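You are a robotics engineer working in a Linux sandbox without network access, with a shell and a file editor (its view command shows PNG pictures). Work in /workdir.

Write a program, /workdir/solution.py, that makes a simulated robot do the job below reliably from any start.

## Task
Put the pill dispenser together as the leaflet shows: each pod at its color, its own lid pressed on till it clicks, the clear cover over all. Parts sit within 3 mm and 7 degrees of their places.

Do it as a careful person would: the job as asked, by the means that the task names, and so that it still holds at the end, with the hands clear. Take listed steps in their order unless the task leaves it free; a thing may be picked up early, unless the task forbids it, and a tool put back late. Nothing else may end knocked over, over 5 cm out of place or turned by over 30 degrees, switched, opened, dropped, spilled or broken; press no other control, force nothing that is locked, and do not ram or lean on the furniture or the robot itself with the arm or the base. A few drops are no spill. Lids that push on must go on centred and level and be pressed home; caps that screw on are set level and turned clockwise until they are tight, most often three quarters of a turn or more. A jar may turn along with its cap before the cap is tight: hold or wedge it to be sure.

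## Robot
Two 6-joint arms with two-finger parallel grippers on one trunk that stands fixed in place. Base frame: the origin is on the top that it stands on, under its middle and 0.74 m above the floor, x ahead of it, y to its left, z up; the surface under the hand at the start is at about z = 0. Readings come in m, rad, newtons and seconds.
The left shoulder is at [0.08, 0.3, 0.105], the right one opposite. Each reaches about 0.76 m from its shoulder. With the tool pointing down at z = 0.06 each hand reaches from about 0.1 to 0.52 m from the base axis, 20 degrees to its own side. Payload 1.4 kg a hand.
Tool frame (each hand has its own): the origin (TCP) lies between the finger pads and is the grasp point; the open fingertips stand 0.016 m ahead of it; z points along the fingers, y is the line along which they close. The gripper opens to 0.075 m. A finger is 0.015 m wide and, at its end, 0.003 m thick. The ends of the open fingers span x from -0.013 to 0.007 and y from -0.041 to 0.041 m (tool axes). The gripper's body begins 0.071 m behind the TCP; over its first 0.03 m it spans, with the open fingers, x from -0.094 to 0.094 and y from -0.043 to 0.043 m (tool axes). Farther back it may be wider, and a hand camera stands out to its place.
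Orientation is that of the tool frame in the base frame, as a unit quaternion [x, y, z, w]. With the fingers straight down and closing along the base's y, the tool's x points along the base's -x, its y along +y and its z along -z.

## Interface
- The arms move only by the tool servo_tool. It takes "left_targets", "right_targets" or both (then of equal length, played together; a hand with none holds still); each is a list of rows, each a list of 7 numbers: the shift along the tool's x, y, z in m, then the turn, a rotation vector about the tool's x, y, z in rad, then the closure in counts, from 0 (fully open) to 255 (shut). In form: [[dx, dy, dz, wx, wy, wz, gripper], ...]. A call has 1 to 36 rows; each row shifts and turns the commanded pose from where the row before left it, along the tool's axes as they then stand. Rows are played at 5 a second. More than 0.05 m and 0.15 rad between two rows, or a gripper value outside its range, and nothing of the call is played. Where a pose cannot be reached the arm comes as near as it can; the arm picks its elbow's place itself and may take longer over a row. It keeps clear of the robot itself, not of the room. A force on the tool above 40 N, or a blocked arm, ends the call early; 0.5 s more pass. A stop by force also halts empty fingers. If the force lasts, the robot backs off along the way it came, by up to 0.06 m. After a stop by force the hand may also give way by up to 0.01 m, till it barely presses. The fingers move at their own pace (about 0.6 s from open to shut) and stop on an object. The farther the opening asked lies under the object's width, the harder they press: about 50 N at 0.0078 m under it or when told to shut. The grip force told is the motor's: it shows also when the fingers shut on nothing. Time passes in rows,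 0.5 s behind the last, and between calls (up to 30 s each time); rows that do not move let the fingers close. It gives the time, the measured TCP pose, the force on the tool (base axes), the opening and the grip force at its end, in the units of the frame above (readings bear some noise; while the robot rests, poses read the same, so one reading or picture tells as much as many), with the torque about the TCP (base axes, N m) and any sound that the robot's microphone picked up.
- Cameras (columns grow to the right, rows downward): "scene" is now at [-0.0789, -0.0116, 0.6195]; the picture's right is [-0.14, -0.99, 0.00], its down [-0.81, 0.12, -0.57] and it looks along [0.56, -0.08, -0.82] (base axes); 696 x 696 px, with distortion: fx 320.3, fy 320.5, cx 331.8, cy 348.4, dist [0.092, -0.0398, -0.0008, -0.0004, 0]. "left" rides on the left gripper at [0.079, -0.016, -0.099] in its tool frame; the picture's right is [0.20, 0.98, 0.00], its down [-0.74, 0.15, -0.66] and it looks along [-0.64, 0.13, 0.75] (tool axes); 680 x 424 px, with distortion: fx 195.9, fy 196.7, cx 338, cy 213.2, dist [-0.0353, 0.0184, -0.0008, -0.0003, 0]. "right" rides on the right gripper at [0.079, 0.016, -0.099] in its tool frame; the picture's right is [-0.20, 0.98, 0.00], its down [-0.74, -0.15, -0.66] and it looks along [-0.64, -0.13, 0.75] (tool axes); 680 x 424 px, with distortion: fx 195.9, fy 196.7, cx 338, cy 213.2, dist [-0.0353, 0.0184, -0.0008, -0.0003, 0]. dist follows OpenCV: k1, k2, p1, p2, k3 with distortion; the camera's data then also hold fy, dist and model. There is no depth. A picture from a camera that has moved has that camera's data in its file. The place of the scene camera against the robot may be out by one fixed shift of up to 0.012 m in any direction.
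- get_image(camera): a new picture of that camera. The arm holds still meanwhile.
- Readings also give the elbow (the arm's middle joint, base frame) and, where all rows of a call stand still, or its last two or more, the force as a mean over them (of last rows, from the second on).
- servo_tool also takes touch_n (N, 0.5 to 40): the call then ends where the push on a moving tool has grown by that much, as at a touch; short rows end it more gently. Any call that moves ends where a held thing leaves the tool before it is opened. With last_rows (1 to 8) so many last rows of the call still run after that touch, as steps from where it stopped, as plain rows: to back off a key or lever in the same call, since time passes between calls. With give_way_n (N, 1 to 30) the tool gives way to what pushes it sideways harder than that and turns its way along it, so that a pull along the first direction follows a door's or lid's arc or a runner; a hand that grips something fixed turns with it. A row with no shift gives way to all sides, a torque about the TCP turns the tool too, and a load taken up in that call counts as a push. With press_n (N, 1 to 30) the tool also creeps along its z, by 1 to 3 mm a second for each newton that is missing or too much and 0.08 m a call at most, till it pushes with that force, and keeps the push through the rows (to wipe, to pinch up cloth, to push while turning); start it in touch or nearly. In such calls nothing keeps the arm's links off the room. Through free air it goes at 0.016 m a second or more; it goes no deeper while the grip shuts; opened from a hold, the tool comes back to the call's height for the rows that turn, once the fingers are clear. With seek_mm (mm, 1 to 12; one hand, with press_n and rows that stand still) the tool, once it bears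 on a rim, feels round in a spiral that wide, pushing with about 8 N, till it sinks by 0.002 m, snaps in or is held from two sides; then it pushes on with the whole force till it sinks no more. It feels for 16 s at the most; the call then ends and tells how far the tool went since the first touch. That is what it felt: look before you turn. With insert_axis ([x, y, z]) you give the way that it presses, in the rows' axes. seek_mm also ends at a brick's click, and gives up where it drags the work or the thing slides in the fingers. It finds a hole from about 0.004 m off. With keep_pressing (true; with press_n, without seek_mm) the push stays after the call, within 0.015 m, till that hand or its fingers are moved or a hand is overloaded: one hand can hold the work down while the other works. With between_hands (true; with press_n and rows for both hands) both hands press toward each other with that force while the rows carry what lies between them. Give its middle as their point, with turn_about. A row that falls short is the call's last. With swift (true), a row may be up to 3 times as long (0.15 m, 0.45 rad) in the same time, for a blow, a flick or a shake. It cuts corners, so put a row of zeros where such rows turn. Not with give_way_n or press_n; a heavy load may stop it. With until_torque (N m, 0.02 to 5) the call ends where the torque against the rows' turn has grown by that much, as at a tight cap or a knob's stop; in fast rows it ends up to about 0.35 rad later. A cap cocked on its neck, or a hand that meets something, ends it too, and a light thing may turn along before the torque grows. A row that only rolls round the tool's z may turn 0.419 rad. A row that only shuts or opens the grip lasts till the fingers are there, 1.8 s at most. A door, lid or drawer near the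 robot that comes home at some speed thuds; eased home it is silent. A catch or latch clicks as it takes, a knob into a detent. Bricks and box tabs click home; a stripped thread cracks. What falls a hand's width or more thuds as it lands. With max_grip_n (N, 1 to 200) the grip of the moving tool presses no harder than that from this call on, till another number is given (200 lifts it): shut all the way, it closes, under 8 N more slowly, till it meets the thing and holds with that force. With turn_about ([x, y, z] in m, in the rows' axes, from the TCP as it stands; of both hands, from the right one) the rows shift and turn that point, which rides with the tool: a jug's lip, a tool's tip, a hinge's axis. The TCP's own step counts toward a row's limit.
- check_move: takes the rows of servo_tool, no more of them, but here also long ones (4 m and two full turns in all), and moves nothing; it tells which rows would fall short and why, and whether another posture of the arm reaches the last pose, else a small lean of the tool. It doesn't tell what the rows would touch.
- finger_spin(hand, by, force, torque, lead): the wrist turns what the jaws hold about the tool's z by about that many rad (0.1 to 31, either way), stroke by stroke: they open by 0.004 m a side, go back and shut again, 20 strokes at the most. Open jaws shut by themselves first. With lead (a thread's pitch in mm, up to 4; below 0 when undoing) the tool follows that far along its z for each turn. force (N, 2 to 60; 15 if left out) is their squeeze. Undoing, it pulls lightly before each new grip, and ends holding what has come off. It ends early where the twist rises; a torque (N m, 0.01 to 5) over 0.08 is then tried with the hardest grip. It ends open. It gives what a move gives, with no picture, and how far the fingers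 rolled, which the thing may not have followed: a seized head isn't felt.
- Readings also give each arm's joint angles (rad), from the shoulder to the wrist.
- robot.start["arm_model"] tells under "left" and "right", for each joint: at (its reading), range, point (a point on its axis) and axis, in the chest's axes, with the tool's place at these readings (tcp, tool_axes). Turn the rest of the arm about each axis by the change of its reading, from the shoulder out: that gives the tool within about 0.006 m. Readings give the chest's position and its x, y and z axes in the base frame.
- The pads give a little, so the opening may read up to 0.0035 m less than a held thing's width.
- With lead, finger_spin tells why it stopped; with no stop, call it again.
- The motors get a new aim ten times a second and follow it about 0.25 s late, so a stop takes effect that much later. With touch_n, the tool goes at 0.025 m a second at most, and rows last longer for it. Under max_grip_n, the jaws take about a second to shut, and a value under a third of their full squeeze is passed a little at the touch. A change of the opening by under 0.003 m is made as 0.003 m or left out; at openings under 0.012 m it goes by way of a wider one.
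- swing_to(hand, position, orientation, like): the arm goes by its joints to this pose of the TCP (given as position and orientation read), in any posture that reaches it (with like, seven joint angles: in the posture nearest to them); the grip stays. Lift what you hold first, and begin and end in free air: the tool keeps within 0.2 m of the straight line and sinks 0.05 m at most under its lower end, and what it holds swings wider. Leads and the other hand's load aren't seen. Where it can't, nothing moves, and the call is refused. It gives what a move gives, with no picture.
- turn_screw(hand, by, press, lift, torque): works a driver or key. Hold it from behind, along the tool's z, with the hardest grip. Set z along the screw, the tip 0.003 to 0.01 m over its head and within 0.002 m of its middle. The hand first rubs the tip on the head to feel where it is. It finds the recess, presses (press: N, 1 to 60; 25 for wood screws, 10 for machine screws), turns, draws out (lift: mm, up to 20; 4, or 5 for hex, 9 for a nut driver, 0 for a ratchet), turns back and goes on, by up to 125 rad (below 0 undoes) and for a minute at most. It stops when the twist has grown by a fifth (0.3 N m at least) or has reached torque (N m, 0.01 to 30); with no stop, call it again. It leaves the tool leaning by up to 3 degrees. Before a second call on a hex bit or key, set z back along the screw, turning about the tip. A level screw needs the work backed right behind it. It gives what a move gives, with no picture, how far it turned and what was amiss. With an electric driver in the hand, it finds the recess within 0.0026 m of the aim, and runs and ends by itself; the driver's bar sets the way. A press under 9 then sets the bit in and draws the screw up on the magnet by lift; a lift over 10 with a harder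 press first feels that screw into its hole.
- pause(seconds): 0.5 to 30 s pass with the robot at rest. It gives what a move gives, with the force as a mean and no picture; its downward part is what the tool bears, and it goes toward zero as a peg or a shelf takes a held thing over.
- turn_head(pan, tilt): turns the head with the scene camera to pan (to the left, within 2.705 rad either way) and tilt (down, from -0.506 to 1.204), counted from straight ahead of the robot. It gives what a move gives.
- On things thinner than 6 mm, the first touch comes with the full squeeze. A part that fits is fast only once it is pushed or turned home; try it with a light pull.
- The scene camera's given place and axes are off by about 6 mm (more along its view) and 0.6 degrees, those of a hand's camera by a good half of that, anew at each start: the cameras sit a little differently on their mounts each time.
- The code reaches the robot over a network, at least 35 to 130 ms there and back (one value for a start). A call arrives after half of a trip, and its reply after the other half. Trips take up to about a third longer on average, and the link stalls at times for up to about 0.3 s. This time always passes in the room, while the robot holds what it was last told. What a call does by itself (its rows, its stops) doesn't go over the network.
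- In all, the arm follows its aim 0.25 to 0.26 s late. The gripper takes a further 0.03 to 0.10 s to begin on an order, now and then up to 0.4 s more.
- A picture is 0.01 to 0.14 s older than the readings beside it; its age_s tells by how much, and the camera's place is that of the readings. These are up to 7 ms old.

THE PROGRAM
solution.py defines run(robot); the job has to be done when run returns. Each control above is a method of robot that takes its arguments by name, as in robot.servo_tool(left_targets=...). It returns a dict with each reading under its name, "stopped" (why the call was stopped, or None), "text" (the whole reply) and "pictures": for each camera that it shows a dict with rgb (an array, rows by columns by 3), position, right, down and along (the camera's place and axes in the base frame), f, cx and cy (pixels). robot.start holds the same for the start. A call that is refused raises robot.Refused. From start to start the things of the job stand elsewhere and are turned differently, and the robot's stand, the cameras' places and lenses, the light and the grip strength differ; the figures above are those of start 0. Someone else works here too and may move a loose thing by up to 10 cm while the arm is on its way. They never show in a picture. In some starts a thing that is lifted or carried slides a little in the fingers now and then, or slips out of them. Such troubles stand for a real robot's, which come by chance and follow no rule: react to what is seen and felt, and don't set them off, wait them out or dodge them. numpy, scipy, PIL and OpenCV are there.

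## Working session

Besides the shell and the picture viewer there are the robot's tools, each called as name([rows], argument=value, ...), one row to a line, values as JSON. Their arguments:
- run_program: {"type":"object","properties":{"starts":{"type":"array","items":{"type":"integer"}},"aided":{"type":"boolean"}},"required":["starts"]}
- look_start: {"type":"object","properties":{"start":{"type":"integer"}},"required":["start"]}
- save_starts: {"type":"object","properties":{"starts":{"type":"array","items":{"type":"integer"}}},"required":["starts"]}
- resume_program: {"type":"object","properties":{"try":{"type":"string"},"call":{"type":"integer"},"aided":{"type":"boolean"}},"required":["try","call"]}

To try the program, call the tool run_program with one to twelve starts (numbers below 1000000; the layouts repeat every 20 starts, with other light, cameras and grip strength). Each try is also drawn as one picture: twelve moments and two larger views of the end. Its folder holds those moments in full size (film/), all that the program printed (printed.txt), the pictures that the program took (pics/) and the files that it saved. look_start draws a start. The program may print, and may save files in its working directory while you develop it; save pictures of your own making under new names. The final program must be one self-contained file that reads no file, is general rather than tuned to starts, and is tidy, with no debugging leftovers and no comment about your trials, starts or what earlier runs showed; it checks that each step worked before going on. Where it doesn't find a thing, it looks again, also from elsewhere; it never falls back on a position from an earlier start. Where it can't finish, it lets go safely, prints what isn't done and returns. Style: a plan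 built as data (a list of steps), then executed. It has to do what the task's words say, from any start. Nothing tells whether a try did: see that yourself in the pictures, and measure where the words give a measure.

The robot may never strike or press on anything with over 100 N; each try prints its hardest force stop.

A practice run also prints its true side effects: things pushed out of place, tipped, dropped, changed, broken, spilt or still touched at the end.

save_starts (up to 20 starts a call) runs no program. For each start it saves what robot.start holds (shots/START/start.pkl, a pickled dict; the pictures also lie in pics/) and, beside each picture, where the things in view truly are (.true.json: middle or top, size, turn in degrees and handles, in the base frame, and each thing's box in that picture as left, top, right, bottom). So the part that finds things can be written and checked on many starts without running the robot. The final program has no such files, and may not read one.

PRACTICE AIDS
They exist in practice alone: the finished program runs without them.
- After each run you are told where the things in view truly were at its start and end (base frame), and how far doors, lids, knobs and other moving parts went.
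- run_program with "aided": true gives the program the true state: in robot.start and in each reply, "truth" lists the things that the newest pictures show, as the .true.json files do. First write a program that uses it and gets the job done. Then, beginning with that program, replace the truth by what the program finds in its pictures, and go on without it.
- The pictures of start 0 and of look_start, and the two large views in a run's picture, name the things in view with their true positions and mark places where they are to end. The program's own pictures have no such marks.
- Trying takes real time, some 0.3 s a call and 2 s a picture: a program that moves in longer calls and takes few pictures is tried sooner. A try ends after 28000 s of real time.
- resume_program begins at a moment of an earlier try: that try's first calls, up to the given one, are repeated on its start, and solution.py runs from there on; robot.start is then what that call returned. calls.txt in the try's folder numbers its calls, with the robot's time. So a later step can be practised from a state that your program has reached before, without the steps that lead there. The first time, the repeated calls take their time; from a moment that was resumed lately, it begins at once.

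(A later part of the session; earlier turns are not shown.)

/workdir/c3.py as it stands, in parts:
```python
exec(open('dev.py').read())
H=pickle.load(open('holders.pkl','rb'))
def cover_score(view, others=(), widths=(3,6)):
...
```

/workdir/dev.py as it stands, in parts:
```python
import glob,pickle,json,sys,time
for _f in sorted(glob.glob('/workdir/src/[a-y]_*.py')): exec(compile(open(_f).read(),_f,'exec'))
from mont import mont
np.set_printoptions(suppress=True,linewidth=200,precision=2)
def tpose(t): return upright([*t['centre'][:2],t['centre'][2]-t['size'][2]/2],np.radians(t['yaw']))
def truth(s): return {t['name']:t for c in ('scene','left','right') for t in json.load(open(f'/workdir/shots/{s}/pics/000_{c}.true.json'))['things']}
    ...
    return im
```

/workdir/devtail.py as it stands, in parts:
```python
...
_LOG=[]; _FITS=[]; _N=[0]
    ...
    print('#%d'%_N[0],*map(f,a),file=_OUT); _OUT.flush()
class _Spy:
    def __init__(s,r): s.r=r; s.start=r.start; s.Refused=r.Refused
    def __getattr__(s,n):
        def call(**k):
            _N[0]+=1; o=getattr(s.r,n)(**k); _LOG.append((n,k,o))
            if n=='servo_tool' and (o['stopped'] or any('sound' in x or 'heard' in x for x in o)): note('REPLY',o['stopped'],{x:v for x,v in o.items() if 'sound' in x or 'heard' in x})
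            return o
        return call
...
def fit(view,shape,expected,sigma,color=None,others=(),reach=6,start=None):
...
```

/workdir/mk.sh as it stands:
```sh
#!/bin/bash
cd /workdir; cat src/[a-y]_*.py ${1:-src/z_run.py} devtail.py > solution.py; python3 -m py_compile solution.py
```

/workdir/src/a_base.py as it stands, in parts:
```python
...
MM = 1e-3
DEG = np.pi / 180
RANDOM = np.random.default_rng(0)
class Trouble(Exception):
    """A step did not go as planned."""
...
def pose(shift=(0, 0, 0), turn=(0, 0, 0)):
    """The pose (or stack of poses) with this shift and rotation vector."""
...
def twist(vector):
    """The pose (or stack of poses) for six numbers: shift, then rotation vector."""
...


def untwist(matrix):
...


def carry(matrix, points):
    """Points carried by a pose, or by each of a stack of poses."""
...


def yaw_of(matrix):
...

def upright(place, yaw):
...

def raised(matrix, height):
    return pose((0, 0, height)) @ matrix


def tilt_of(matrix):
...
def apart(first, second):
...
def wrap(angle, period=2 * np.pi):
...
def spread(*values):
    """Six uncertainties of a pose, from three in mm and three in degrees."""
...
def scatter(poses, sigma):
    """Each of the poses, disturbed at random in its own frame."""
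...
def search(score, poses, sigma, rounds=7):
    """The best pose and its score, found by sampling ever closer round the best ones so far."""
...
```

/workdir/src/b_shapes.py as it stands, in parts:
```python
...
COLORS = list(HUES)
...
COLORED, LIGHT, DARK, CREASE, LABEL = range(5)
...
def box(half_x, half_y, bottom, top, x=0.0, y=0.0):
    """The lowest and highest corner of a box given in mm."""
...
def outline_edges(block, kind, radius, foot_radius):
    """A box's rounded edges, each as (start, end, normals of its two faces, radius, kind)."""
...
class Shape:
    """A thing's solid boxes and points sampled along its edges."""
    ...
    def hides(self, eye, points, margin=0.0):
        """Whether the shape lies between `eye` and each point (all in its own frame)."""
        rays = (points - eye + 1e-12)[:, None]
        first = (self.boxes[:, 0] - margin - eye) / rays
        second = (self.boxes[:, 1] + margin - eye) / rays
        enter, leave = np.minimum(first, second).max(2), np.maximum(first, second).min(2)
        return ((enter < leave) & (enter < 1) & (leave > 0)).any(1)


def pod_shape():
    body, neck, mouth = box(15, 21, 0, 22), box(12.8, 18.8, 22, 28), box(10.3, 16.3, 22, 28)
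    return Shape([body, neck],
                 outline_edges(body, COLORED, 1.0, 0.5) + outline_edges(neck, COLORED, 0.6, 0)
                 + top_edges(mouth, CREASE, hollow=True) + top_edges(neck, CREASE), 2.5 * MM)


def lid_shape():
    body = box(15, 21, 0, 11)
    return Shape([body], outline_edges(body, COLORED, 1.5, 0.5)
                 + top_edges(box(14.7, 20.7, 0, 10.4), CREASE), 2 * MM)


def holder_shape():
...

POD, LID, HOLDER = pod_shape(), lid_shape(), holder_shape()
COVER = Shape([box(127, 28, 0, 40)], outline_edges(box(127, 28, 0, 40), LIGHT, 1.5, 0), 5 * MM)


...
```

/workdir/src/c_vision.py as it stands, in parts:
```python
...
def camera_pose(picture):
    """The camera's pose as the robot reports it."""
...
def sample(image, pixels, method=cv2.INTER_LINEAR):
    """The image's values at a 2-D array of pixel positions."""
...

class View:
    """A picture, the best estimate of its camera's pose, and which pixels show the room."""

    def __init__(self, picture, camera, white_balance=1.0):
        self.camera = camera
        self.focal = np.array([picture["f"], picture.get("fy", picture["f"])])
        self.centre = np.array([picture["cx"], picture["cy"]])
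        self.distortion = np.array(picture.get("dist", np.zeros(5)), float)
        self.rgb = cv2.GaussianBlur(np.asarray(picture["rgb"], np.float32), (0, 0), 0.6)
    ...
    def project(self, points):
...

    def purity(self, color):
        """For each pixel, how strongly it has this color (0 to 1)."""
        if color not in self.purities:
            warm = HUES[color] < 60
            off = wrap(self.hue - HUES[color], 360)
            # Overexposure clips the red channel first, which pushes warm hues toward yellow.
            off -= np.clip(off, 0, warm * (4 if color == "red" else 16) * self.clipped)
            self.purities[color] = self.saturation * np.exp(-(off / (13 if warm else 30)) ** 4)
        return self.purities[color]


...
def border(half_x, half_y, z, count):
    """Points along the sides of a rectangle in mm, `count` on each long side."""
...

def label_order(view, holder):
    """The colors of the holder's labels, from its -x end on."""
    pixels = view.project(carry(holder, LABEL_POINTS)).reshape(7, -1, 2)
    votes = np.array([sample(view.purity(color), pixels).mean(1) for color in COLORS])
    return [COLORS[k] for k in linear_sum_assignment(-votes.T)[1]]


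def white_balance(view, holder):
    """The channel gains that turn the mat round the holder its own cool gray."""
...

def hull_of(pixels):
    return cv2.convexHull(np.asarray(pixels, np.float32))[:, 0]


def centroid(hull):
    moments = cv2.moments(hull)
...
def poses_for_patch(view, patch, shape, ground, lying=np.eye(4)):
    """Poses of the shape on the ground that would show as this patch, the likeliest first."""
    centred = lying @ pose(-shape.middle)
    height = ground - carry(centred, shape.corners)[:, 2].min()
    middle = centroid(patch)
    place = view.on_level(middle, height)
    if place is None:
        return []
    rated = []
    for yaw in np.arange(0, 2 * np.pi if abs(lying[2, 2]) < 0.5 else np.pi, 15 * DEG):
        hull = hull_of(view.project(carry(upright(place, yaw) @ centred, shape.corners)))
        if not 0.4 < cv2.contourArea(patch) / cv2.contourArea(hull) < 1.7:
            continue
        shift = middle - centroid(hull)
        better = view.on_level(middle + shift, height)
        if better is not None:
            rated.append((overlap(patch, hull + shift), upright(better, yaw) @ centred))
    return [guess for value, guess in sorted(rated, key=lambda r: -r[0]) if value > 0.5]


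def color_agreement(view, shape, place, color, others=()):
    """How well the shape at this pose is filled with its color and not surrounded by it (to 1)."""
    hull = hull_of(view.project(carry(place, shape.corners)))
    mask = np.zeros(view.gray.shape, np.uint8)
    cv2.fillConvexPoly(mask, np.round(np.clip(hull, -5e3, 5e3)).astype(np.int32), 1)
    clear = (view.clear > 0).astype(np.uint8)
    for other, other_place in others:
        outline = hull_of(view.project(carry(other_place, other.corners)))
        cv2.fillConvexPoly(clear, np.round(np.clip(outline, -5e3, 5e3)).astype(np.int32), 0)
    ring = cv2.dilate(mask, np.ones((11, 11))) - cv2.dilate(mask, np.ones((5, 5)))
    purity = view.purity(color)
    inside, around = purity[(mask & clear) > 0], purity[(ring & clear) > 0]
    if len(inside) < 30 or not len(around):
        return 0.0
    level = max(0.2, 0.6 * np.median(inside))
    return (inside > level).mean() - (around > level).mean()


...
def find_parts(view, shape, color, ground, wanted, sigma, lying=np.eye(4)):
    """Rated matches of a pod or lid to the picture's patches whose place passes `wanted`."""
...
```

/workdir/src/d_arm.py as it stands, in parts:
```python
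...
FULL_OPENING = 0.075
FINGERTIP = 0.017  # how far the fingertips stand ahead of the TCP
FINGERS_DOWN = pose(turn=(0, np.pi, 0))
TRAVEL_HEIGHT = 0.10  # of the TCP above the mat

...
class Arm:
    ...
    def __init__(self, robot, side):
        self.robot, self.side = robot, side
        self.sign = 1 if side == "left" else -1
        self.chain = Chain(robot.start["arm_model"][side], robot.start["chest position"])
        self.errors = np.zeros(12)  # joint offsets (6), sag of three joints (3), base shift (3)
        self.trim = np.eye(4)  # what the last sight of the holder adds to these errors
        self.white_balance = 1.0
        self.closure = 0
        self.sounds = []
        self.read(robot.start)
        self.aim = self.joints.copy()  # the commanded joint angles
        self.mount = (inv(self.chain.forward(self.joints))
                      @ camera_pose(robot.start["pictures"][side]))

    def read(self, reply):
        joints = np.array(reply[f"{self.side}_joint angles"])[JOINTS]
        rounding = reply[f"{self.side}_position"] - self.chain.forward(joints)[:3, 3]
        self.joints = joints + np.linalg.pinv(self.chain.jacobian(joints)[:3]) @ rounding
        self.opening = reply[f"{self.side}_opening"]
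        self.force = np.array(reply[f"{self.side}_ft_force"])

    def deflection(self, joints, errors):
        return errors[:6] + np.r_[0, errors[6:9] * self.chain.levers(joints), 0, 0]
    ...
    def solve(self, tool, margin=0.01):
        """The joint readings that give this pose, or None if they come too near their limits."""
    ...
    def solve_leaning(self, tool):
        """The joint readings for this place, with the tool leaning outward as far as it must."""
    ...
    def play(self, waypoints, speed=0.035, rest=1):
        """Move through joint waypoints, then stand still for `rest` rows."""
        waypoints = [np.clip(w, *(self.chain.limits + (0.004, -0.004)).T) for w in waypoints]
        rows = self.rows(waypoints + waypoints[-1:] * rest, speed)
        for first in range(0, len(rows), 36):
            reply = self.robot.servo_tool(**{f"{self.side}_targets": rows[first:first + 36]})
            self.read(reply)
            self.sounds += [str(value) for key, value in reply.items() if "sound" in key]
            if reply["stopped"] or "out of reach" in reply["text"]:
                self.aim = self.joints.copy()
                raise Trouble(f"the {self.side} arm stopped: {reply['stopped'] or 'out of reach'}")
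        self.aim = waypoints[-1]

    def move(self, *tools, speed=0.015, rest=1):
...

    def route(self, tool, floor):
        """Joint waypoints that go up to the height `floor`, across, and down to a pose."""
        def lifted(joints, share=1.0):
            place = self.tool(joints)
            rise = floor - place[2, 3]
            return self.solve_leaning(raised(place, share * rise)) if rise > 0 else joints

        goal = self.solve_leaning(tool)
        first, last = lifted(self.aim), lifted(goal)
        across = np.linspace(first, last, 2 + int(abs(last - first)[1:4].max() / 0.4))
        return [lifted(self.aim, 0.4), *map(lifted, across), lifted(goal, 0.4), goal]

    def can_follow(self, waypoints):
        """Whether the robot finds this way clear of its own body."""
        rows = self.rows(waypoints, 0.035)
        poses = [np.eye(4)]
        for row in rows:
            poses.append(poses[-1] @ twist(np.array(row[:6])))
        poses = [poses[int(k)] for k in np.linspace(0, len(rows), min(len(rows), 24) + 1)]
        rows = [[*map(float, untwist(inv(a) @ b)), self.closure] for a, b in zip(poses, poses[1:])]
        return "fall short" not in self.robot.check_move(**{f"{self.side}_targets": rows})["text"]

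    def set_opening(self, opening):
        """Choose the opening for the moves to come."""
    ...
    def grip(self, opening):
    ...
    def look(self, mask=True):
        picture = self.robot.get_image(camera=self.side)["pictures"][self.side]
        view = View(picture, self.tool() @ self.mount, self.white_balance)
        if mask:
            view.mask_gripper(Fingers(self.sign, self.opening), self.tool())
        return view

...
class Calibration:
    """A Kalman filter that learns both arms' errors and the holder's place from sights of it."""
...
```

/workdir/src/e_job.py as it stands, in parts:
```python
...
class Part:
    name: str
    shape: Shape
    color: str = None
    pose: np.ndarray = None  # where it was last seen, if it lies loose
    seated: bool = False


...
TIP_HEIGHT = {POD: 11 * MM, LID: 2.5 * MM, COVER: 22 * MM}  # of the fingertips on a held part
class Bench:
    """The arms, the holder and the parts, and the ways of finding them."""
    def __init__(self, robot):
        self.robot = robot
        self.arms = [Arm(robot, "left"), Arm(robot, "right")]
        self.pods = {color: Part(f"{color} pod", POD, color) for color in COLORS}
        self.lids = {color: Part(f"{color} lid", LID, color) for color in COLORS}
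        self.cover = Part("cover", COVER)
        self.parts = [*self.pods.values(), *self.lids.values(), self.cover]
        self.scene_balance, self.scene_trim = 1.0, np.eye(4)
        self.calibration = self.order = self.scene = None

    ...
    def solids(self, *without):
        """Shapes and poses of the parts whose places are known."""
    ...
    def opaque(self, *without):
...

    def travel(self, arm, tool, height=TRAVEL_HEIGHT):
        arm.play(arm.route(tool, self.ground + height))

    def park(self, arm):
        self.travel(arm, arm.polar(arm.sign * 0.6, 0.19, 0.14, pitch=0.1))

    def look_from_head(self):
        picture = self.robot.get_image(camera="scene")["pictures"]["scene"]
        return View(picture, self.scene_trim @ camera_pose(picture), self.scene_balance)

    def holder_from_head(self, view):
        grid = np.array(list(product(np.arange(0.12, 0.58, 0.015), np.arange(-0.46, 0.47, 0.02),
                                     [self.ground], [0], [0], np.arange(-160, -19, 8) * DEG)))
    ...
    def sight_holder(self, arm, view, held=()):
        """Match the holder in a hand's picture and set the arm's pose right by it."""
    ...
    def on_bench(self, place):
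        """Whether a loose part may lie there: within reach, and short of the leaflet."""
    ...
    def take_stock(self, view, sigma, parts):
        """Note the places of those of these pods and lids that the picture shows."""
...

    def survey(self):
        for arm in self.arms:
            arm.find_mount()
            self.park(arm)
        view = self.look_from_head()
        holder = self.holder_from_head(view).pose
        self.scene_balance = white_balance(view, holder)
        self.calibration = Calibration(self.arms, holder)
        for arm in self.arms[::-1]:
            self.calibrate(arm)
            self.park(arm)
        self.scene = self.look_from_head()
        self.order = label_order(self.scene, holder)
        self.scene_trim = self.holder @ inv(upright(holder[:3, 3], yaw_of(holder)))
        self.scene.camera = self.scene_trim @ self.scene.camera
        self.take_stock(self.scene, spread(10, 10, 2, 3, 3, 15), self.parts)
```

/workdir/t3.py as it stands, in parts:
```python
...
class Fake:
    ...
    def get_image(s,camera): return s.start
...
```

View /workdir/v/a.png

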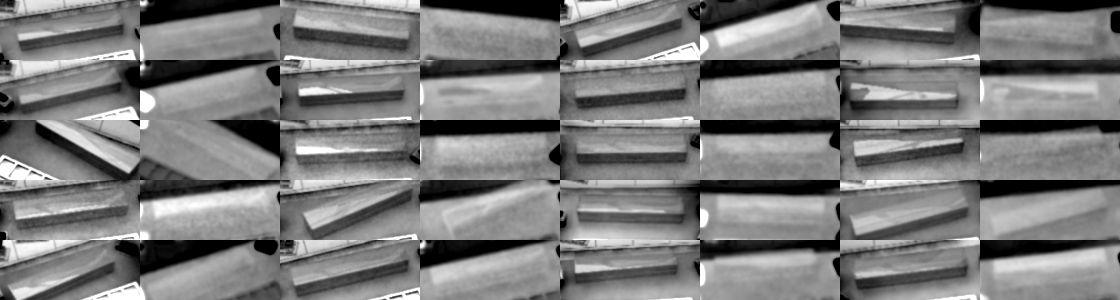

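```bash
cd /workdir && python3 - <<'E'
import re
p='src/c_vision.py'; s=open(p).read()
s=s.replace('''def label_order(view, holder):''','''def cover_score(view, others, widths):
    """A function that rates poses of the cover, whose top shows as a faint, light blue veil."""
    soft = np.log(cv2.GaussianBlur(view.rgb, (0, 0), 0.6) + 10)
    blue = cv2.GaussianBlur(soft[..., 2] - soft[..., 0], (0, 0), 1.0)
    veil = soft[..., 1:].mean(2) + 2 * blue
    clear = cv2.erode(view.without(others) * (view.saturation < 0.35), np.ones((5, 5)))
    inside, outside = (np.concatenate([border(127 + way * w, 28 + way * w, 40, 24) for w in widths])
                       for way in (-1, 1))
    sides = np.eye(4)[np.tile([0, 1] * 24 + [2] * 12 + [3] * 12, len(widths))]

    def score(poses):
        first, second = view.project(carry(poses, inside)), view.project(carry(poses, outside))
        seen = sample(clear, first) * sample(clear, second)
        votes = np.maximum(np.tanh((sample(veil, first) - sample(veil, second)) / 0.06), -0.2)
        votes += np.clip(sample(blue, first) / 0.05, -1, 0)
        return ((votes * seen) @ sides / np.maximum(seen @ sides, 0.4 * sides.sum(0))).mean(1)

    return score


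def label_order(view, holder):''')
s=s.replace('''    def purity(self, color):''','''    def outline(self, shape, place):
        """The convex outline of a shape in the picture."""
        return hull_of(np.clip(self.project(carry(place, shape.corners)), -5e3, 5e3))

    def without(self, things):
        """Which pixels show the room, but none of these things."""
        clear = self.clear.copy()
        for shape, place in things:
            if carry(inv(self.camera) @ place, shape.corners)[:, 2].min() > 0:
                cv2.fillConvexPoly(clear, np.round(self.outline(shape, place)).astype(np.int32), 0)
        return clear

    def purity(self, color):''')
s=s.replace('''    hull = hull_of(view.project(carry(place, shape.corners)))
    mask = np.zeros(view.gray.shape, np.uint8)
    cv2.fillConvexPoly(mask, np.round(np.clip(hull, -5e3, 5e3)).astype(np.int32), 1)
    clear = (view.clear > 0).astype(np.uint8)
    for other, other_place in others:
        outline = hull_of(view.project(carry(other_place, other.corners)))
        cv2.fillConvexPoly(clear, np.round(np.clip(outline, -5e3, 5e3)).astype(np.int32), 0)
''','''    mask = np.zeros(view.gray.shape, np.uint8)
    cv2.fillConvexPoly(mask, np.round(view.outline(shape, place)).astype(np.int32), 1)
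    clear = (view.without(others) > 0).astype(np.uint8)
''')
s=s.replace("hull = hull_of(view.project(carry(upright(place, yaw) @ centred, shape.corners)))","hull = view.outline(shape, upright(place, yaw) @ centred)")
s=s.replace('''def hull_of(pixels):
    return cv2.convexHull(np.asarray(pixels, np.float32))[:, 0]


''','')
s=s.replace('''class View:''','''def hull_of(pixels):
    return cv2.convexHull(np.asarray(pixels, np.float32))[:, 0]


class View:''')
open(p,'w').write(s)

p='src/b_shapes.py'; s=open(p).read()
s=s.replace('''def pod_shape():''','''def pod_shape():''')
s=s.replace('''        return ((enter < leave) & (enter < 1) & (leave > 0)).any(1)
''','''        return ((enter < leave) & (enter < 1) & (leave > 0)).any(1)

    def distance(self, points):
        """How far each point (in the shape's own frame) lies outside it."""
        points = points[..., None, :]
        beyond = np.maximum(self.boxes[:, 0] - points, points - self.boxes[:, 1])
        return norm(np.maximum(beyond, 0), axis=-1).min(-1)
''')
s=s.replace('''def lid_shape():
    body = box(15, 21, 0, 11)''','''def lid_shape(bottom):
    body = box(15, 21, bottom, 11)''')
s=s.replace('''POD, LID, HOLDER = pod_shape(), lid_shape(), holder_shape()
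COVER = Shape([box(127, 28, 0, 40)], outline_edges(box(127, 28, 0, 40), LIGHT, 1.5, 0), 5 * MM)
''','''def plain_shape(block):
    return Shape([block], outline_edges(block, LIGHT, 0, 0), 20 * MM)


POD, LID, CLOSED_POD, HOLDER = pod_shape(), lid_shape(0), lid_shape(-14), holder_shape()
COVER = plain_shape(box(127, 28, 0, 40))
LEAFLET = plain_shape(box(240, 60, 0, 300, y=325))  # where it may stand, in the holder's frame


def hand_points(opening):
    """Points on the fingers, the gripper's body and the camera, in the tool frame."""
    slices = ((17, -9, 3), (11, -13, 4), (5, -18, 5), (-10, -31, 8), (-30, -48, 16))
    fingers = [(x, side * (opening / MM / 2 + y), z) for z, back, thickness in slices
               for x in np.linspace(back, 7, 4) for y in (0, thickness) for side in (-1, 1)]
    body = list(product((-75, -30, 15), (-85, 0, 85), (-65, -100)))
    camera = list(product((60, 100), (-40, 0, 40), (-85,)))
    return np.array(fingers + body + camera) * MM
''')
open(p,'w').write(s)

p='src/d_arm.py'; s=open(p).read()
s=s.replace('''            self.sounds += [str(value) for key, value in reply.items() if "sound" in key]
''','')
s=s.replace('''        self.force = np.array(reply[f"{self.side}_ft_force"])
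''','''        self.force = np.array(reply[f"{self.side}_ft_force"])
        self.sounds += str(reply.get("heard", ""))
''')
s=s.replace("self.sounds = []",'self.sounds = ""')
s=s.replace('''    def route(self, tool, floor):''','''    def steer(self, tool, speed=0.005):
        """Move to a pose close by, making up for how far the joints now trail their aim."""
        self.play([self.aim + self.solve_leaning(tool) - self.joints], speed)

    def route(self, tool, floor):''')
s=s.replace('''        return "fall short" not in self.robot.check_move(**{f"{self.side}_targets": rows})["text"]''','''        reply = self.robot.check_move(**{f"{self.side}_targets": rows})
        note("check", {k: v for k, v in reply.items() if k not in ("pictures", "truth")})
        return "fall short" not in reply["text"]''')
s=s.replace('''        picture = self.robot.get_image(camera=self.side)["pictures"][self.side]
        view = View(picture, self.tool()''','''        reply = self.robot.get_image(camera=self.side)
        self.sounds += str(reply.get("heard", ""))
        view = View(reply["pictures"][self.side], self.tool()''')
open(p,'w').write(s)

p='src/e_job.py'; s=open(p).read()
s=s.replace('''    def survey(self):''','''    def find_cover(self, view):
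        """Note the cover's place, if the head camera's picture shows it."""
        grid = np.array(list(product(np.arange(-0.14, 0.141, 0.008), np.arange(0.05, 0.24, 0.006),
                                     [0], [0], [0], np.arange(-60, 61, 4) * DEG)))
        score = cover_score(view, self.opaque() + [(HOLDER, self.holder)], (3, 6))
        place, value = search(score, self.holder @ twist(grid), spread(4, 3, 0, 0, 0, 2))
        note("cover from head", value, place)
        self.cover.pose = place if value > 0.5 else None

    def survey(self):''')
s=s.replace('''        self.take_stock(self.scene, spread(10, 10, 2, 3, 3, 15), self.parts)''','''        self.take_stock(self.scene, spread(10, 10, 2, 3, 3, 15), self.parts)
        self.find_cover(self.scene)
        self.leaflet = self.holder''')
s=s.replace("self.calibration = self.order = self.scene = None","self.calibration = self.order = self.scene = self.leaflet = None")
s=s.replace('''    def travel(self, arm''','''    def room(self, points, *without):
        """How far each point lies from the nearest known thing."""
        things = self.solids(*without) + [(HOLDER, self.holder), (LEAFLET, self.leaflet)]
        return np.min([shape.distance(carry(inv(place), points)) for shape, place in things], 0)

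    def travel(self, arm''')
open('src/e_bench.py','w').write(s)
import os; os.remove(p)
E
cat > src/f_plan.py <<'E'


# ---------------------------------------------------------------- choosing grasps and ways

HALF_TURN = pose(turn=(0, 0, np.pi))
PITCHES = (-0.3, -0.15, 0, 0.08, 0.16, 0.24, 0.32, 0.4, 0.5, 0.6, 0.7)
RELAY_COST = 1.0  # of setting a part down on the way, against the costs of awkward grasps


@dataclass
class Grasp:
    arm: Arm
    tool: np.ndarray  # the tool's pose in the part's frame
    width: float
    opening: float
    pitch: float
    lengthwise: bool  # whether the fingers stay clear of the neighbours at the part's seat
    cost: float


def grasp_pose(shape, quarter, pitch, offset):
    """The tool's pose on an upright part, leaning by `pitch` about the line along which it closes."""
    tool = FINGERS_DOWN @ pose(turn=(0, -pitch, 0)) @ pose((1 * MM, 0, 5 * MM - FINGERTIP))
    lowest = carry(tool, hand_points(0)[:16])[:, 2].min()
    return (upright((0, 0, TIP_HEIGHT[shape] - lowest), quarter * np.pi / 2)
            @ pose((-offset, 0, 0)) @ tool)


def strain(arm, tool):
    """A cost for how near its limits the arm comes at and just above a pose; infinite past them."""
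    postures = [arm.solve(raised(tool, height)) for height in (0, 0.02)]
    if any(joints is None for joints in postures):
        return np.inf
    margin = abs(np.array(postures)[..., None] - arm.chain.limits).min((0, 2))
    return 0.5 * np.clip(1 - margin / (0.1, 0.1, 0.1, 0.06, 0.1, 0.2), 0, 1).sum()


class Planner:
    """Chooses which arm takes a part how, and whether it is set down on the way to its seat."""

    def __init__(self, bench):
        self.bench = bench

    def grasps(self, part, place):
        """The ways to grasp the part where it stands at `place`, the best first."""
        found = []
        # The cover is taken toward one end, so that the hand's camera sees that end.
        offsets = (0.055, 0.07, 0.085) if part.shape is COVER else (0,)
        for arm, quarter, pitch, offset in product(self.bench.arms, range(4), PITCHES, offsets):
            width = np.ptp(part.shape.bounds, axis=0)[1 - quarter % 2]
            tool = grasp_pose(part.shape, quarter, pitch, offset)
            cost = abs(pitch) + 12 * (offset - offsets[0])
            cost += strain(arm, place @ tool) if width < FULL_OPENING else np.inf
            if cost == np.inf:
                continue
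            options = []
            for spare, extra in ((0.019, 0), (0.013, 0.05), (0.009, 0.2)):
                room = self.bench.room(carry(place @ tool, hand_points(width + spare)), part).min()
                options.append((extra + 2.5 * max(0, 1 - room / 0.007) ** 2, width + spare))
            extra, opening = min(options)
            found.append(Grasp(arm, tool, width, opening, pitch, quarter % 2 == 0, cost + extra))
        return sorted(found, key=lambda grasp: grasp.cost)

    def seats(self, part):
        seat = self.bench.seat(part)
        return [seat, seat @ HALF_TURN]

    @staticmethod
    def seating_cost(grasp, seat):
        if not grasp.lengthwise:
            return np.inf
        lean = abs(grasp.pitch)
        return strain(grasp.arm, seat @ grasp.tool) + lean + 8 * max(0, lean - 0.32)

    def free_spots(self, part):
        """Places where a part can be set down, as (cost, point): plain, and clear of all else."""
        bench, scene = self.bench, self.bench.scene
        points = carry(bench.holder, list(product(np.arange(-0.36, 0.37, 0.03),
                                                  np.arange(-0.255, 0.12, 0.03), [0])))
        soft = cv2.GaussianBlur(np.log(scene.gray + 10), (0, 0), 1)
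        rough = cv2.morphologyEx(soft, cv2.MORPH_GRADIENT, np.ones((3, 3))) + 1 - scene.clear
        disc = [(x, y, 0) for x, y in product(np.arange(-0.028, 0.03, 0.004), repeat=2)
                if np.hypot(x, y) < 0.029]
        roughness = sample(rough, scene.project(points[:, None] + disc)).max(1)
        room = bench.room(points, part)
        costs = 4 * np.maximum(roughness - 0.08, 0) + 15 * np.maximum(0.06 - room, 0)
        return [(cost, point) for cost, point, free in zip(costs, points, room) if free > 0.035]

    def stopover(self, part, arm, tool, start, onward=None):
        """The best pose to set down a part that is held by `tool`, for an onward grasp if given."""
        goal = self.bench.seat(part)[:3, 3] if onward else start[:3, 3]
        holds = [(arm, tool)] + ([(onward.arm, onward.tool)] if onward else [])
        spots = [(cost + norm(point - start[:3, 3]) + norm(point - goal), point)
                 for cost, point in self.free_spots(part)
                 if all(0.16 < norm(point - a.chain.base) < 0.42 for a, _ in holds) and point[0] > 0.1]
        best, lowest = None, np.inf
        for base, point in sorted(spots, key=lambda spot: spot[0])[:12]:
            for turn in np.arange(0, 360, 30) * DEG:
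                place = upright(point, yaw_of(start) + turn)
                cost = base + 0.02 * abs(wrap(turn)) + sum(strain(a, place @ t) for a, t in holds)
                if cost < lowest:
                    points = np.concatenate([carry(place @ t, hand_points(0.06)) for _, t in holds])
                    cost += 2.5 * max(0, 1 - self.bench.room(points, part).min() / 0.012)
                if cost < lowest:
                    best, lowest = place, cost
        return best

    def moves(self, part, whim):
        """Yield (grasp, goal, whether that is the seat), the best first; `whim` shuffles them."""
        start = level(part.pose)
        picks, options = self.grasps(part, start), []
        for grasp, seat in product(picks, self.seats(part)):
            turn = abs(wrap(yaw_of(seat) - yaw_of(start))) * (1 if part.shape is COVER else 0.03)
            options.append((grasp.cost + self.seating_cost(grasp, seat) + turn, grasp, seat, None))
        for seat in self.seats(part) if part.shape is not COVER else ():
            ends = [(self.seating_cost(g, seat), g) for g in self.grasps(part, seat)]
            for (cost, onward), grasp in product(sorted(ends, key=lambda e: e[0])[:1], picks[:12]):
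                options.append((grasp.cost + cost + RELAY_COST, grasp, seat, onward))
        luck = {id(grasp): whim * RANDOM.random() for grasp in picks}
        for cost, grasp, seat, onward in sorted(options, key=lambda o: o[0] + luck[id(o[1])]):
            if cost < np.inf:
                goal = self.stopover(part, grasp.arm, grasp.tool, start, onward) if onward else seat
                if goal is not None:
                    note("plan", part.name, grasp.arm.side, grasp.pitch, grasp.width, grasp.opening, cost, goal if onward else "direct")
                    yield grasp, goal, onward is None
E
python3 - <<'E'
p='/workdir/src/a_base.py'; s=open(p).read()
s=s.replace('''def raised(matrix''','''def level(matrix):
    return upright(matrix[:3, 3], yaw_of(matrix))


def raised(matrix''')
open(p,'w').write(s)
E
cat > t4.py <<'E'
exec(open('dev.py').read())
def note(*a): pass
class R: pass
H=pickle.load(open('holders.pkl','rb'))
for s in range(20):
    r=R(); r.start=start(s); b=Bench(r); p=r.start['pictures']['scene']; v=View(p,camera_pose(p)); v=View(p,camera_pose(p),white_balance(v,H[s]))
    b.calibration=Calibration(b.arms,H[s]); b.scene=v; b.order=COLORS; b.leaflet=b.holder; T=truth(s)
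    b.take_stock(v,spread(10,10,2,3,3,15),b.parts); b.find_cover(v)
    pl=Planner(b); out=[]; t0=time.time()
    for q in b.parts:
        if q.pose is None: out.append('?'); q.seated=True; continue
        m=next(pl.moves(q,0),None)
        if m is None: out.append('NONE')
        else:
            g,goal,d=m; o='%s%.2f/%.1f'%(g.arm.side[0],g.pitch,g.cost)
            if not d:
                q.pose=goal; g,goal2,d=next(pl.moves(q,0)); o+='>(%.2f,%.2f)%s%.2f%s'%(*goal[:2,3],g.arm.side[0],g.pitch,'' if d else '!!')
            out.append(o.replace('0.','.').replace('.00','0'))
        q.seated=True
    print(s,'%.0fs'%(time.time()-t0),' '.join(out))
E
python3 t4.py
```

```text
0 5s l0/.0 l0/.0 l0/.0 l0/.0 l.08/.1 l.24/.2 l.32/.3 r.08/.1 r0/.0 r0/.0 r0/.0 r0/.0 r0/.0 r0/.0 r0/.0
1 6s l0/.0 l0/.0 l0/.0 l0/.0 l.08/.1 l.16/.2 l.32/.3 r.16/.2 r0/.0 r0/.0 r0/.0 r0/.0 r0/.0 r0/.0 r0/.0
2 6s l0/.0 l0/.0 l0/.0 l0/.0 l.08/.1 r.16/.2 r.24/.2 r0/.0 r0/.0 r0/.0 r.08/.1 r0/.0 r0/.0 r0/.0 l0/.0
3 5s l0/.0 l0/.0 l.08/.1 l.24/.2 l.32/.3 r.24/.2 r.16/.2 r0/.0 r0/.0 r0/.0 r0/.0 r0/.0 r0/.0 ? r0/.0
4 5s l0/.0 l0/.0 l.08/.1 l.24/.2 l.32/.4 r0/.0 r.08/.1 r0/.0 r0/.0 r0/.0 r0/.0 r0/.0 r0/.0 ? r0/.0
5 5s l0/.0 l0/.0 l0/.0 l0/.0 l0/.0 l.16/.2 l.24/.2 r.16/.2 r.08/.1 r0/.0 r.08/.1 r0/.0 r0/.0 r0/.0 l0/.0
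6 5s l0/.0 l0/.0 l0/.0 l0/.0 l0/.0 l.08/.1 l.16/.2 r.24/.2 r.16/.2 r0/.0 r0/.0 r0/.0 r0/.0 r0/.0 l0/.0
7 5s l0/.0 l0/.0 l0/.0 l0/.0 l0/.1 l0/.0 l.08/.1 r.24/.2 r.08/.1 r0/.0 r0/.0 l0/.0 r0/.0 r0/.0 l0/.0
8 4s ? ? l0/.0 ? l0/.0 l0/.0 l0/.0 l0/.0 l0/.0 l0/.0 l.16/.2 l0/.0 l0/.0 l0/.0 l0/.0
9 6s l0/.0 l0/.0 l0/.0 l0/.0 l0/.2 l0/.0 l.16/.2 r.16/.2 r0/.0>(.14,-.04)l0 r0/.0 r0/.0 l0/.0 r0/.0 r0/.0 l0/.0
10 5s l0/.0 l0/.0 l0/.0 l0/.0 l0/.0 ? l0/.0 r.32/.3 r.16/.2 r.08/.1 r0/.1 l0/.0 r0/.0 r0/.0 l0/.0
11 5s l0/.0 l0/.0 l0/.0 l0/.0 l.08/.1 l.16/.2 l.24/.2 r0/.0 r0/.0 r0/.0 r0/.0 r0/.0 r0/.0 r0/.0 r0/.0
12 5s l0/.0 l0/.0 l0/.0 l0/.0 l.08/.1 l.24/.2 r.24/.2 r0/.0 r0/.0 r0/.0 r0/.0 r0/.0 r0/.0 r0/.0 r0/.0
13 5s l0/.1 l0/.0 l0/.0 l0/.0 l0/.0 r0/.0 l.16/.2 r.16/.2 r.08/.1 r0/.1 r0/.0 l0/.0 r0/.0 r0/.0 l0/.0
14 4s l0/.0 l0/.0 l0/.0 l.08/.1 l.16/.2 r.32/.3 r.24/.2 r0/.0 r0/.0 r0/.0 r0/.0 r0/.0 r0/.0 ? r0/.0
15 5s l0/.0 l0/.0 l0/.0 l0/.0 l.08/.1 r0/.0 r.08/.1 r0/.0 r0/.0 r0/.0 r0/.0 r0/.0 r0/.0 ? l0/.0
16 6s l0/.0 l0/.0 l.08/.1 l.24/.2 l0/.0>(.15,-.11)r0 r0/.0 r0/.0 r0/.0 r.24/.2 r0/.0 r0/.0 r0/.0 r0/.0 r0/.0 r0/.0
17 5s l0/.0 l0/.0 l0/.0 l0/.0 l.16/.2 l.24/.2 l0/.0>(.18,-.04)r0 r.16/.2 r0/.0 r0/.0 r.16/.2 r0/.0 r0/.0 r0/.0 l.08/.1
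18 5s l0/.0 l0/.0 l0/.0 l0/.0 l.08/.1 l.16/.2 l.24/.2 r0/.0 r0/.0 r0/.0 r0/.0 r0/.0 r0/.0 r0/.0 l0/.0
19 5s l0/.0 l0/.0 l0/.1 l0/.0 l0/.0 l0/.0 l.08/.1 r.16/.2 r.08/.1 r0/.0 r0/.0 r0/.0 r0/.0 r0/.0 l0/.0
```

```bash
cd /workdir && cat > src/g_job.py <<'E'


# ---------------------------------------------------------------- the job

# Heights above its seat at which a part clears its neighbours, and at which it meets the rim.
CLEAR_HEIGHT = {POD: 35 * MM, LID: 19 * MM, COVER: 46 * MM}
RIM_HEIGHT = {POD: 8 * MM, LID: 6 * MM, COVER: 8 * MM}


@dataclass
class Hold:
    """A part in the fingers."""
    arm: Arm
    part: Part
    width: float
    taken: np.ndarray  # the part's pose in the tool frame as it was taken
    held: np.ndarray  # and as it was last seen

    def pose(self):
        return self.arm.tool() @ self.held

    def tool_for(self, place, height=0.0):
        return raised(place, height) @ inv(self.held)

    def firm(self):
        return abs(self.arm.opening + 1 * MM - self.width) < 3 * MM


class Job:
    """The steps of the plan. Each of them checks its outcome and raises Trouble if it is amiss."""

    def __init__(self, robot):
        self.bench = Bench(robot)
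        self.planner = Planner(self.bench)
        self.hold = None

    def survey(self):
        self.bench.survey()

    def fit_part(self, name):
        """Bring a part to its seat, trying again in other ways if something goes wrong."""
        bench = self.bench
        part = next(part for part in bench.parts if part.name == name)
        failures = 0
        for _ in range(12):
            if part.seated:
                return
            try:
                grasp, goal, direct = self.choose(part, whim=0.3 * failures)
                if not self.pick(part, grasp):
                    continue
                if direct:
                    self.insert(inv(bench.seat(part)) @ goal)
                else:
                    self.set_down(goal)
            except Trouble as trouble:
                note("TROUBLE", name, trouble)
                print(f"{name}: {trouble}")
                failures += 1
                self.free_hands()
        if not part.seated:
            raise Trouble("it could not be seated")

    def choose(self, part, whim):
        """The best grasp that the robot's own body allows, its goal and whether that is the seat."""
        bench = self.bench
        if part.pose is None:
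            bench.hunt(part)
        for grasp, goal, direct in self.planner.moves(part, whim):
            bench.make_way_for(grasp.arm)
            way = grasp.arm.route(level(part.pose) @ grasp.tool, bench.ground + TRAVEL_HEIGHT)
            if grasp.arm.can_follow(way):
                return grasp, goal, direct
        part.pose = None
        raise Trouble("it lies out of reach")

    def pick(self, part, grasp):
        """Take the part up. False if it turns out to lie elsewhere than was thought."""
        bench, arm, planned = self.bench, grasp.arm, part.pose
        over = part.shape.bounds[1, 2] - TIP_HEIGHT[part.shape] + 9 * MM
        arm.trim = np.eye(4)
        arm.set_opening(grasp.opening)
        bench.travel(arm, raised(level(planned) @ grasp.tool, over + 0.02))
        for look in range(5):
            last = part.pose
            bench.sight_part(arm, part)
            if apart(part.pose, planned) > 0.015 or abs(yaw_of(inv(planned) @ part.pose)) > 0.25:
                return False
            if look and apart(part.pose, last) < 4 * MM:
                break
            arm.move(raised(level(part.pose) @ grasp.tool, over), speed=0.008)
        target = level(part.pose) @ grasp.tool
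        arm.steer(target, speed=0.008)
        note("at grasp", inv(target) @ arm.tool(), arm.force)
        if arm.tool()[2, 3] - target[2, 3] > 5 * MM:
            raise Trouble("a finger came down on something")
        arm.grip(0)
        taken = between_jaws(inv(arm.tool()) @ bench.resting(part))
        self.hold = Hold(arm, part, grasp.width, taken, taken)
        note("gripped", arm.opening * 1e3, grasp.tool @ taken)
        part.last_seen, part.pose = part.pose, None
        if not self.hold.firm():
            raise Trouble("the fingers did not close on it squarely")
        arm.move(raised(arm.tool(), 0.025), speed=0.008)
        self.sight_held(arm.look())
        return True

    def sight_held(self, view):
        """Find how the part sits in the fingers."""
        hold, part = self.hold, self.hold.part
        if not hold.firm():
            raise Trouble("it has slipped from the fingers")
        if part.shape is COVER:
            place, value = fit_cover(view, hold.pose(), spread(3, 0.5, 0, 0, 0, 0.3), self.bench.opaque())
            note("held cover", value, inv(hold.pose()) @ place)
            if apart(hold.pose(), self.bench.seat(part)) > 0.07:
                hold.held = inv(hold.arm.tool()) @ place
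            return
        match = fit(view, part.shape, hold.pose(), spread(2, 1, 1.5, 0.3, 0.4, 0.5), part.color)
        loose = fit(view, part.shape, hold.pose(), spread(6, 1, 5, 1, 12, 1), part.color, reach=14)
        note("held", match.share, match.count, inv(hold.pose()) @ match.pose, "loose", loose.share, inv(hold.pose()) @ loose.pose)
        if loose.share > match.share + 0.12:
            match = loose
        if match.share < 0.35:
            raise Trouble("it does not show in the fingers as it should")
        hold.held = inv(hold.arm.tool()) @ match.pose

    def take_aim(self, turn):
        """Sight the held part and the holder in one picture; return the part's pose on its seat."""
        hold, bench = self.hold, self.bench
        view = hold.arm.look()
        self.sight_held(view)
        hiding = [] if hold.part.shape is COVER else [(hold.part.shape, hold.pose())]
        if not bench.sight_holder(hold.arm, view, hiding):
            raise Trouble("the holder does not show where it was")
        miss = untwist(inv(bench.seat(hold.part) @ turn) @ hold.pose())
        note("miss", twist(miss), truth_of(hold.part))
        return miss

    def insert(self, turn):
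        """Put the held part on its seat, turned by `turn`, and press it home."""
        hold, bench = self.hold, self.bench
        arm, part = hold.arm, hold.part
        rim = RIM_HEIGHT[part.shape]
        bench.travel(arm, hold.tool_for(bench.seat(part) @ turn, CLEAR_HEIGHT[part.shape]))
        self.take_aim(turn)
        for attempt in range(10):
            aside = turn @ pose(np.r_[RANDOM.normal(size=2) * 0.2 * MM * min(attempt, 5), 0])
            arm.steer(hold.tool_for(bench.seat(part) @ aside, rim + 9 * MM))
            for _ in range(3):
                arm.steer(hold.tool_for(bench.seat(part) @ aside, rim + 3 * MM))
                if norm(self.take_aim(aside)[:2]) < 1.2 * MM:
                    break
            if self.press(bench.seat(part) @ aside):
                break
            arm.move(raised(arm.tool(), 0.012), speed=0.005)
        else:
            raise Trouble("it does not go onto its seat")
        self.let_go()
        bench.check_seated(arm, part)

    def press(self, seat):
        """Lower the held part and press it home. False if it lands on the rim instead."""
        hold = self.hold
        arm, shape = hold.arm, hold.part.shape
        rim, lag, idle = RIM_HEIGHT[shape], arm.aim - arm.joints, arm.force[2]
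        arm.sounds = ""
        heights = [rim + 2 * MM]
        for depth in np.arange(rim - 4 * MM, -30 * MM, -5 * MM):
            arm.play([lag + arm.solve_leaning(hold.tool_for(seat, h)) for h in heights + [depth]], 0.003)
            heights = []
            height, push = (inv(seat) @ hold.pose())[2, 3], arm.force[2] - idle
            note("press", depth * 1e3, inv(seat) @ hold.pose(), push, arm.force, arm.sounds)
            if arm.sounds and shape is LID:
                return True
            if push > 5 and height > 4.2 * MM:
                self.take_aim(inv(self.bench.seat(hold.part)) @ seat)
                return False
            if push > (31 if shape is LID else 10):
                return shape is not LID
        return False

    def let_go(self):
        """Ease off, open the fingers a little and draw them straight up."""
        hold, arm = self.hold, self.hold.arm
        here = arm.tool()
        arm.play([arm.joints])
        self.hold = None
        hold.part.last_seen = hold.pose()
        arm.grip(hold.width + 0.014)
        arm.move(raised(here, 0.015), raised(here, 0.04), speed=0.01)

    def set_down(self, place):
        """Set the held part down on a free spot."""
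        hold, arm = self.hold, self.hold.arm
        self.bench.travel(arm, hold.tool_for(place, 0.015))
        arm.steer(hold.tool_for(place, 6 * MM))
        idle = arm.force[2]
        for height in np.arange(0, -19, -3) * MM:
            arm.move(hold.tool_for(place, height), speed=0.003)
            note("lower", height * 1e3, arm.force[2] - idle)
            if arm.force[2] - idle > 4:
                break
        hold.part.pose = level(hold.pose())
        self.let_go()

    def free_hands(self):
        """Put down whatever is still held, so that the work can begin afresh."""
        hold = self.hold
        if hold is None:
            return
        place = hold.firm() and self.planner.stopover(hold.part, hold.arm, inv(hold.held), hold.pose())
        if isinstance(place, np.ndarray):
            self.set_down(place)
        else:
            self.let_go()

    def stand_clear(self):
        self.free_hands()
        self.bench.make_way_for(None)


def between_jaws(held):
    """A part's pose in the tool frame once the jaws have centred it and turned it square."""
    axis = held[:3, abs(held[1, :3]).argmax()]
    squared = pose(turn=np.cross(axis * np.sign(axis[1]), (0, 1, 0))) @ held
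    squared[:3, 3] = held[:3, 3] * (1, 0, 1)
    return squared
E
cat > src/z_run.py <<'E'


PLAN = ([(Job.survey,)]
        + [(Job.fit_part, f"{color} pod") for color in COLORS]
        + [(Job.fit_part, f"{color} lid") for color in COLORS]
        + [(Job.fit_part, "cover"), (Job.stand_clear,)])


def run(robot):
    job = Job(robot)
    for step, *arguments in PLAN:
        step(job, *arguments)
E
python3 - <<'E'
p='/workdir/src/e_bench.py'; s=open(p).read()
s=s.replace('''    seated: bool = False
''','''    last_seen: np.ndarray = None  # where to begin looking for it otherwise
    seated: bool = False
''').replace("# where it was last seen, if it lies loose","# where it lies loose, if that is known")
s=s.replace('''        arm.play(arm.route(tool, self.ground + height))
''','''        arm.parked = False
        arm.play(arm.route(tool, self.ground + height))
''')
s=s.replace('''0.19, 0.14, pitch=0.1))
''','''0.19, 0.14, pitch=0.1))
        arm.parked = True

    def make_way_for(self, worker):
        for arm in self.arms:
            if arm is not worker and not arm.parked:
                self.park(arm)
''')
s=s.replace('''    def survey(self):''','''    def hunt(self, part):
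        """Look for a part whose place is not known."""
        self.make_way_for(None)
        for _ in range(1):
            view = self.look_from_head()
            if part is self.cover:
                self.find_cover(view)
            else:
                self.take_stock(view, spread(10, 10, 2, 3, 3, 15), [part])
            if part.pose is not None:
                return
        raise Trouble("it is nowhere to be seen")

    def sight_part(self, arm, part):
        """Find a loose part with the hand's camera, at or near its last known place."""
        view, expected = arm.look(), part.pose
        if part is self.cover:
            place, value = fit_cover(view, level(expected), spread(8, 6, 1, 0, 0, 3),
                                     self.opaque() + [(HOLDER, self.holder)])
        else:
            def near(guess):
                return apart(guess, expected) < 0.14 and self.on_bench(guess)

            if self.pods[part.color].seated:
                view.clear = view.without([(POD, self.seat(self.pods[part.color]))])
            finds = find_parts(view, part.shape, part.color, expected[2, 3], near,
                               spread(10, 10, 4, 8, 8, 15))
            value, place = (finds[0][0], finds[0][1].pose) if finds else (0, None)
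        note("sight", part.name, value, place)
        if value < 0.35:
            part.last_seen, part.pose = expected, None
            raise Trouble("it is no longer where it was")
        part.pose = place if place[:3, 0] @ expected[:3, 0] > 0 else place @ HALF_TURN

    @staticmethod
    def resting(part):
        """The part's pose, taken as level unless it plainly is not."""
        return level(part.pose) if tilt_of(part.pose) < 7 * DEG else part.pose

    def check_seated(self, arm, part):
        """Look whether a part that was just let go sits on its seat."""
        view = arm.look()
        self.sight_holder(arm, view, [] if part is self.cover else [(part.shape, self.seat(part))])
        seat = self.seat(part)
        if part is self.cover:
            place, value = fit_cover(view, seat, spread(3, 3, 3, 1, 1, 1), self.opaque())
        else:
            shape = CLOSED_POD if part.shape is LID else POD
            match = fit(view, shape, seat, spread(3, 3, 4, 5, 5, 4), part.color,
                        self.opaque(self.pods[part.color]) + [(HOLDER, self.holder)])
            place, value = match.pose, match.share
        note("seated?", part.name, value, inv(seat) @ place, truth_of(part))
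        part.seated = True

    def survey(self):''')
open(p,'w').write(s)
p='/workdir/src/f_plan.py'; s=open(p).read()
s=s.replace("HALF_TURN = pose(turn=(0, 0, np.pi))\n","")
open(p,'w').write(s)
p='/workdir/src/d_arm.py'; s=open(p).read()
s=s.replace("TRAVEL_HEIGHT = 0.10 ","HALF_TURN = pose(turn=(0, 0, np.pi))\nTRAVEL_HEIGHT = 0.10 ")
s=s.replace('''        self.closure = 0
''','''        self.closure = 0
        self.parked = False
''')
open(p,'w').write(s)
p='/workdir/src/c_vision.py'; s=open(p).read()
s=s.replace('''def label_order(view, holder):''','''def fit_cover(view, expected, sigma, others):
    """The cover's pose within about `sigma` of the expected one, and its score (to 1)."""
    veil = cover_score(view, others, (0.8, 2, 4.5))

    def score(poses):
        shifts = (inv(expected) @ poses)[:, :3, 3] / (sigma[:3] + 1e-6)
        return veil(poses) - 0.004 * (shifts ** 2).sum(1)

    return search(score, scatter(np.tile(expected, (3000, 1, 1)), sigma), sigma / 3)


def label_order(view, holder):''')
open(p,'w').write(s)
p='/workdir/devtail.py'; s=open(p).read()
s=s.replace('''class _Spy:''','''def truth_of(part):
    name={POD:'%s pill pod',LID:'%s pod lid',COVER:'dispenser cover%.0s'}[part.shape]%part.color
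    for t in _LOG[-1][2].get('truth',[]):
        if t['name']==name: return 'T%s %s %s'%([round(x*1e3) for x in t['centre']],t['yaw'],t['tilt'])
    return ''
class _Spy:''')
s=s.replace("if n=='servo_tool' and (o['stopped'] or any('sound' in x or 'heard' in x for x in o)): note('REPLY',o['stopped'],{x:v for x,v in o.items() if 'sound' in x or 'heard' in x})","if o.get('stopped') or 'heard' in o or (n=='servo_tool' and 'out of reach' in o['text']): note('REPLY',n,o['stopped'],o.get('heard'),[l for l in o['text'].split('\\n') if 'reach' in l])")
s=s.replace("_N[0]+=1; o=getattr","_N[0]+=1\n            if _N[0]>_LIMIT: raise SystemError('call limit')\n            o=getattr").replace("_N=[0]","_N=[0]; _LIMIT=globals().get('_LIMIT',900)")
open(p,'w').write(s)
E
cat > exp2.py <<'E'
_LIMIT=170
def run(robot):
    job=Job(robot); job.survey()
    for n in ('red pod','purple pod','red lid','purple lid','cover'): job.fit_part(n)
    job.stand_clear()
E
./mk.sh exp2.py
```

```text
(no output)
```

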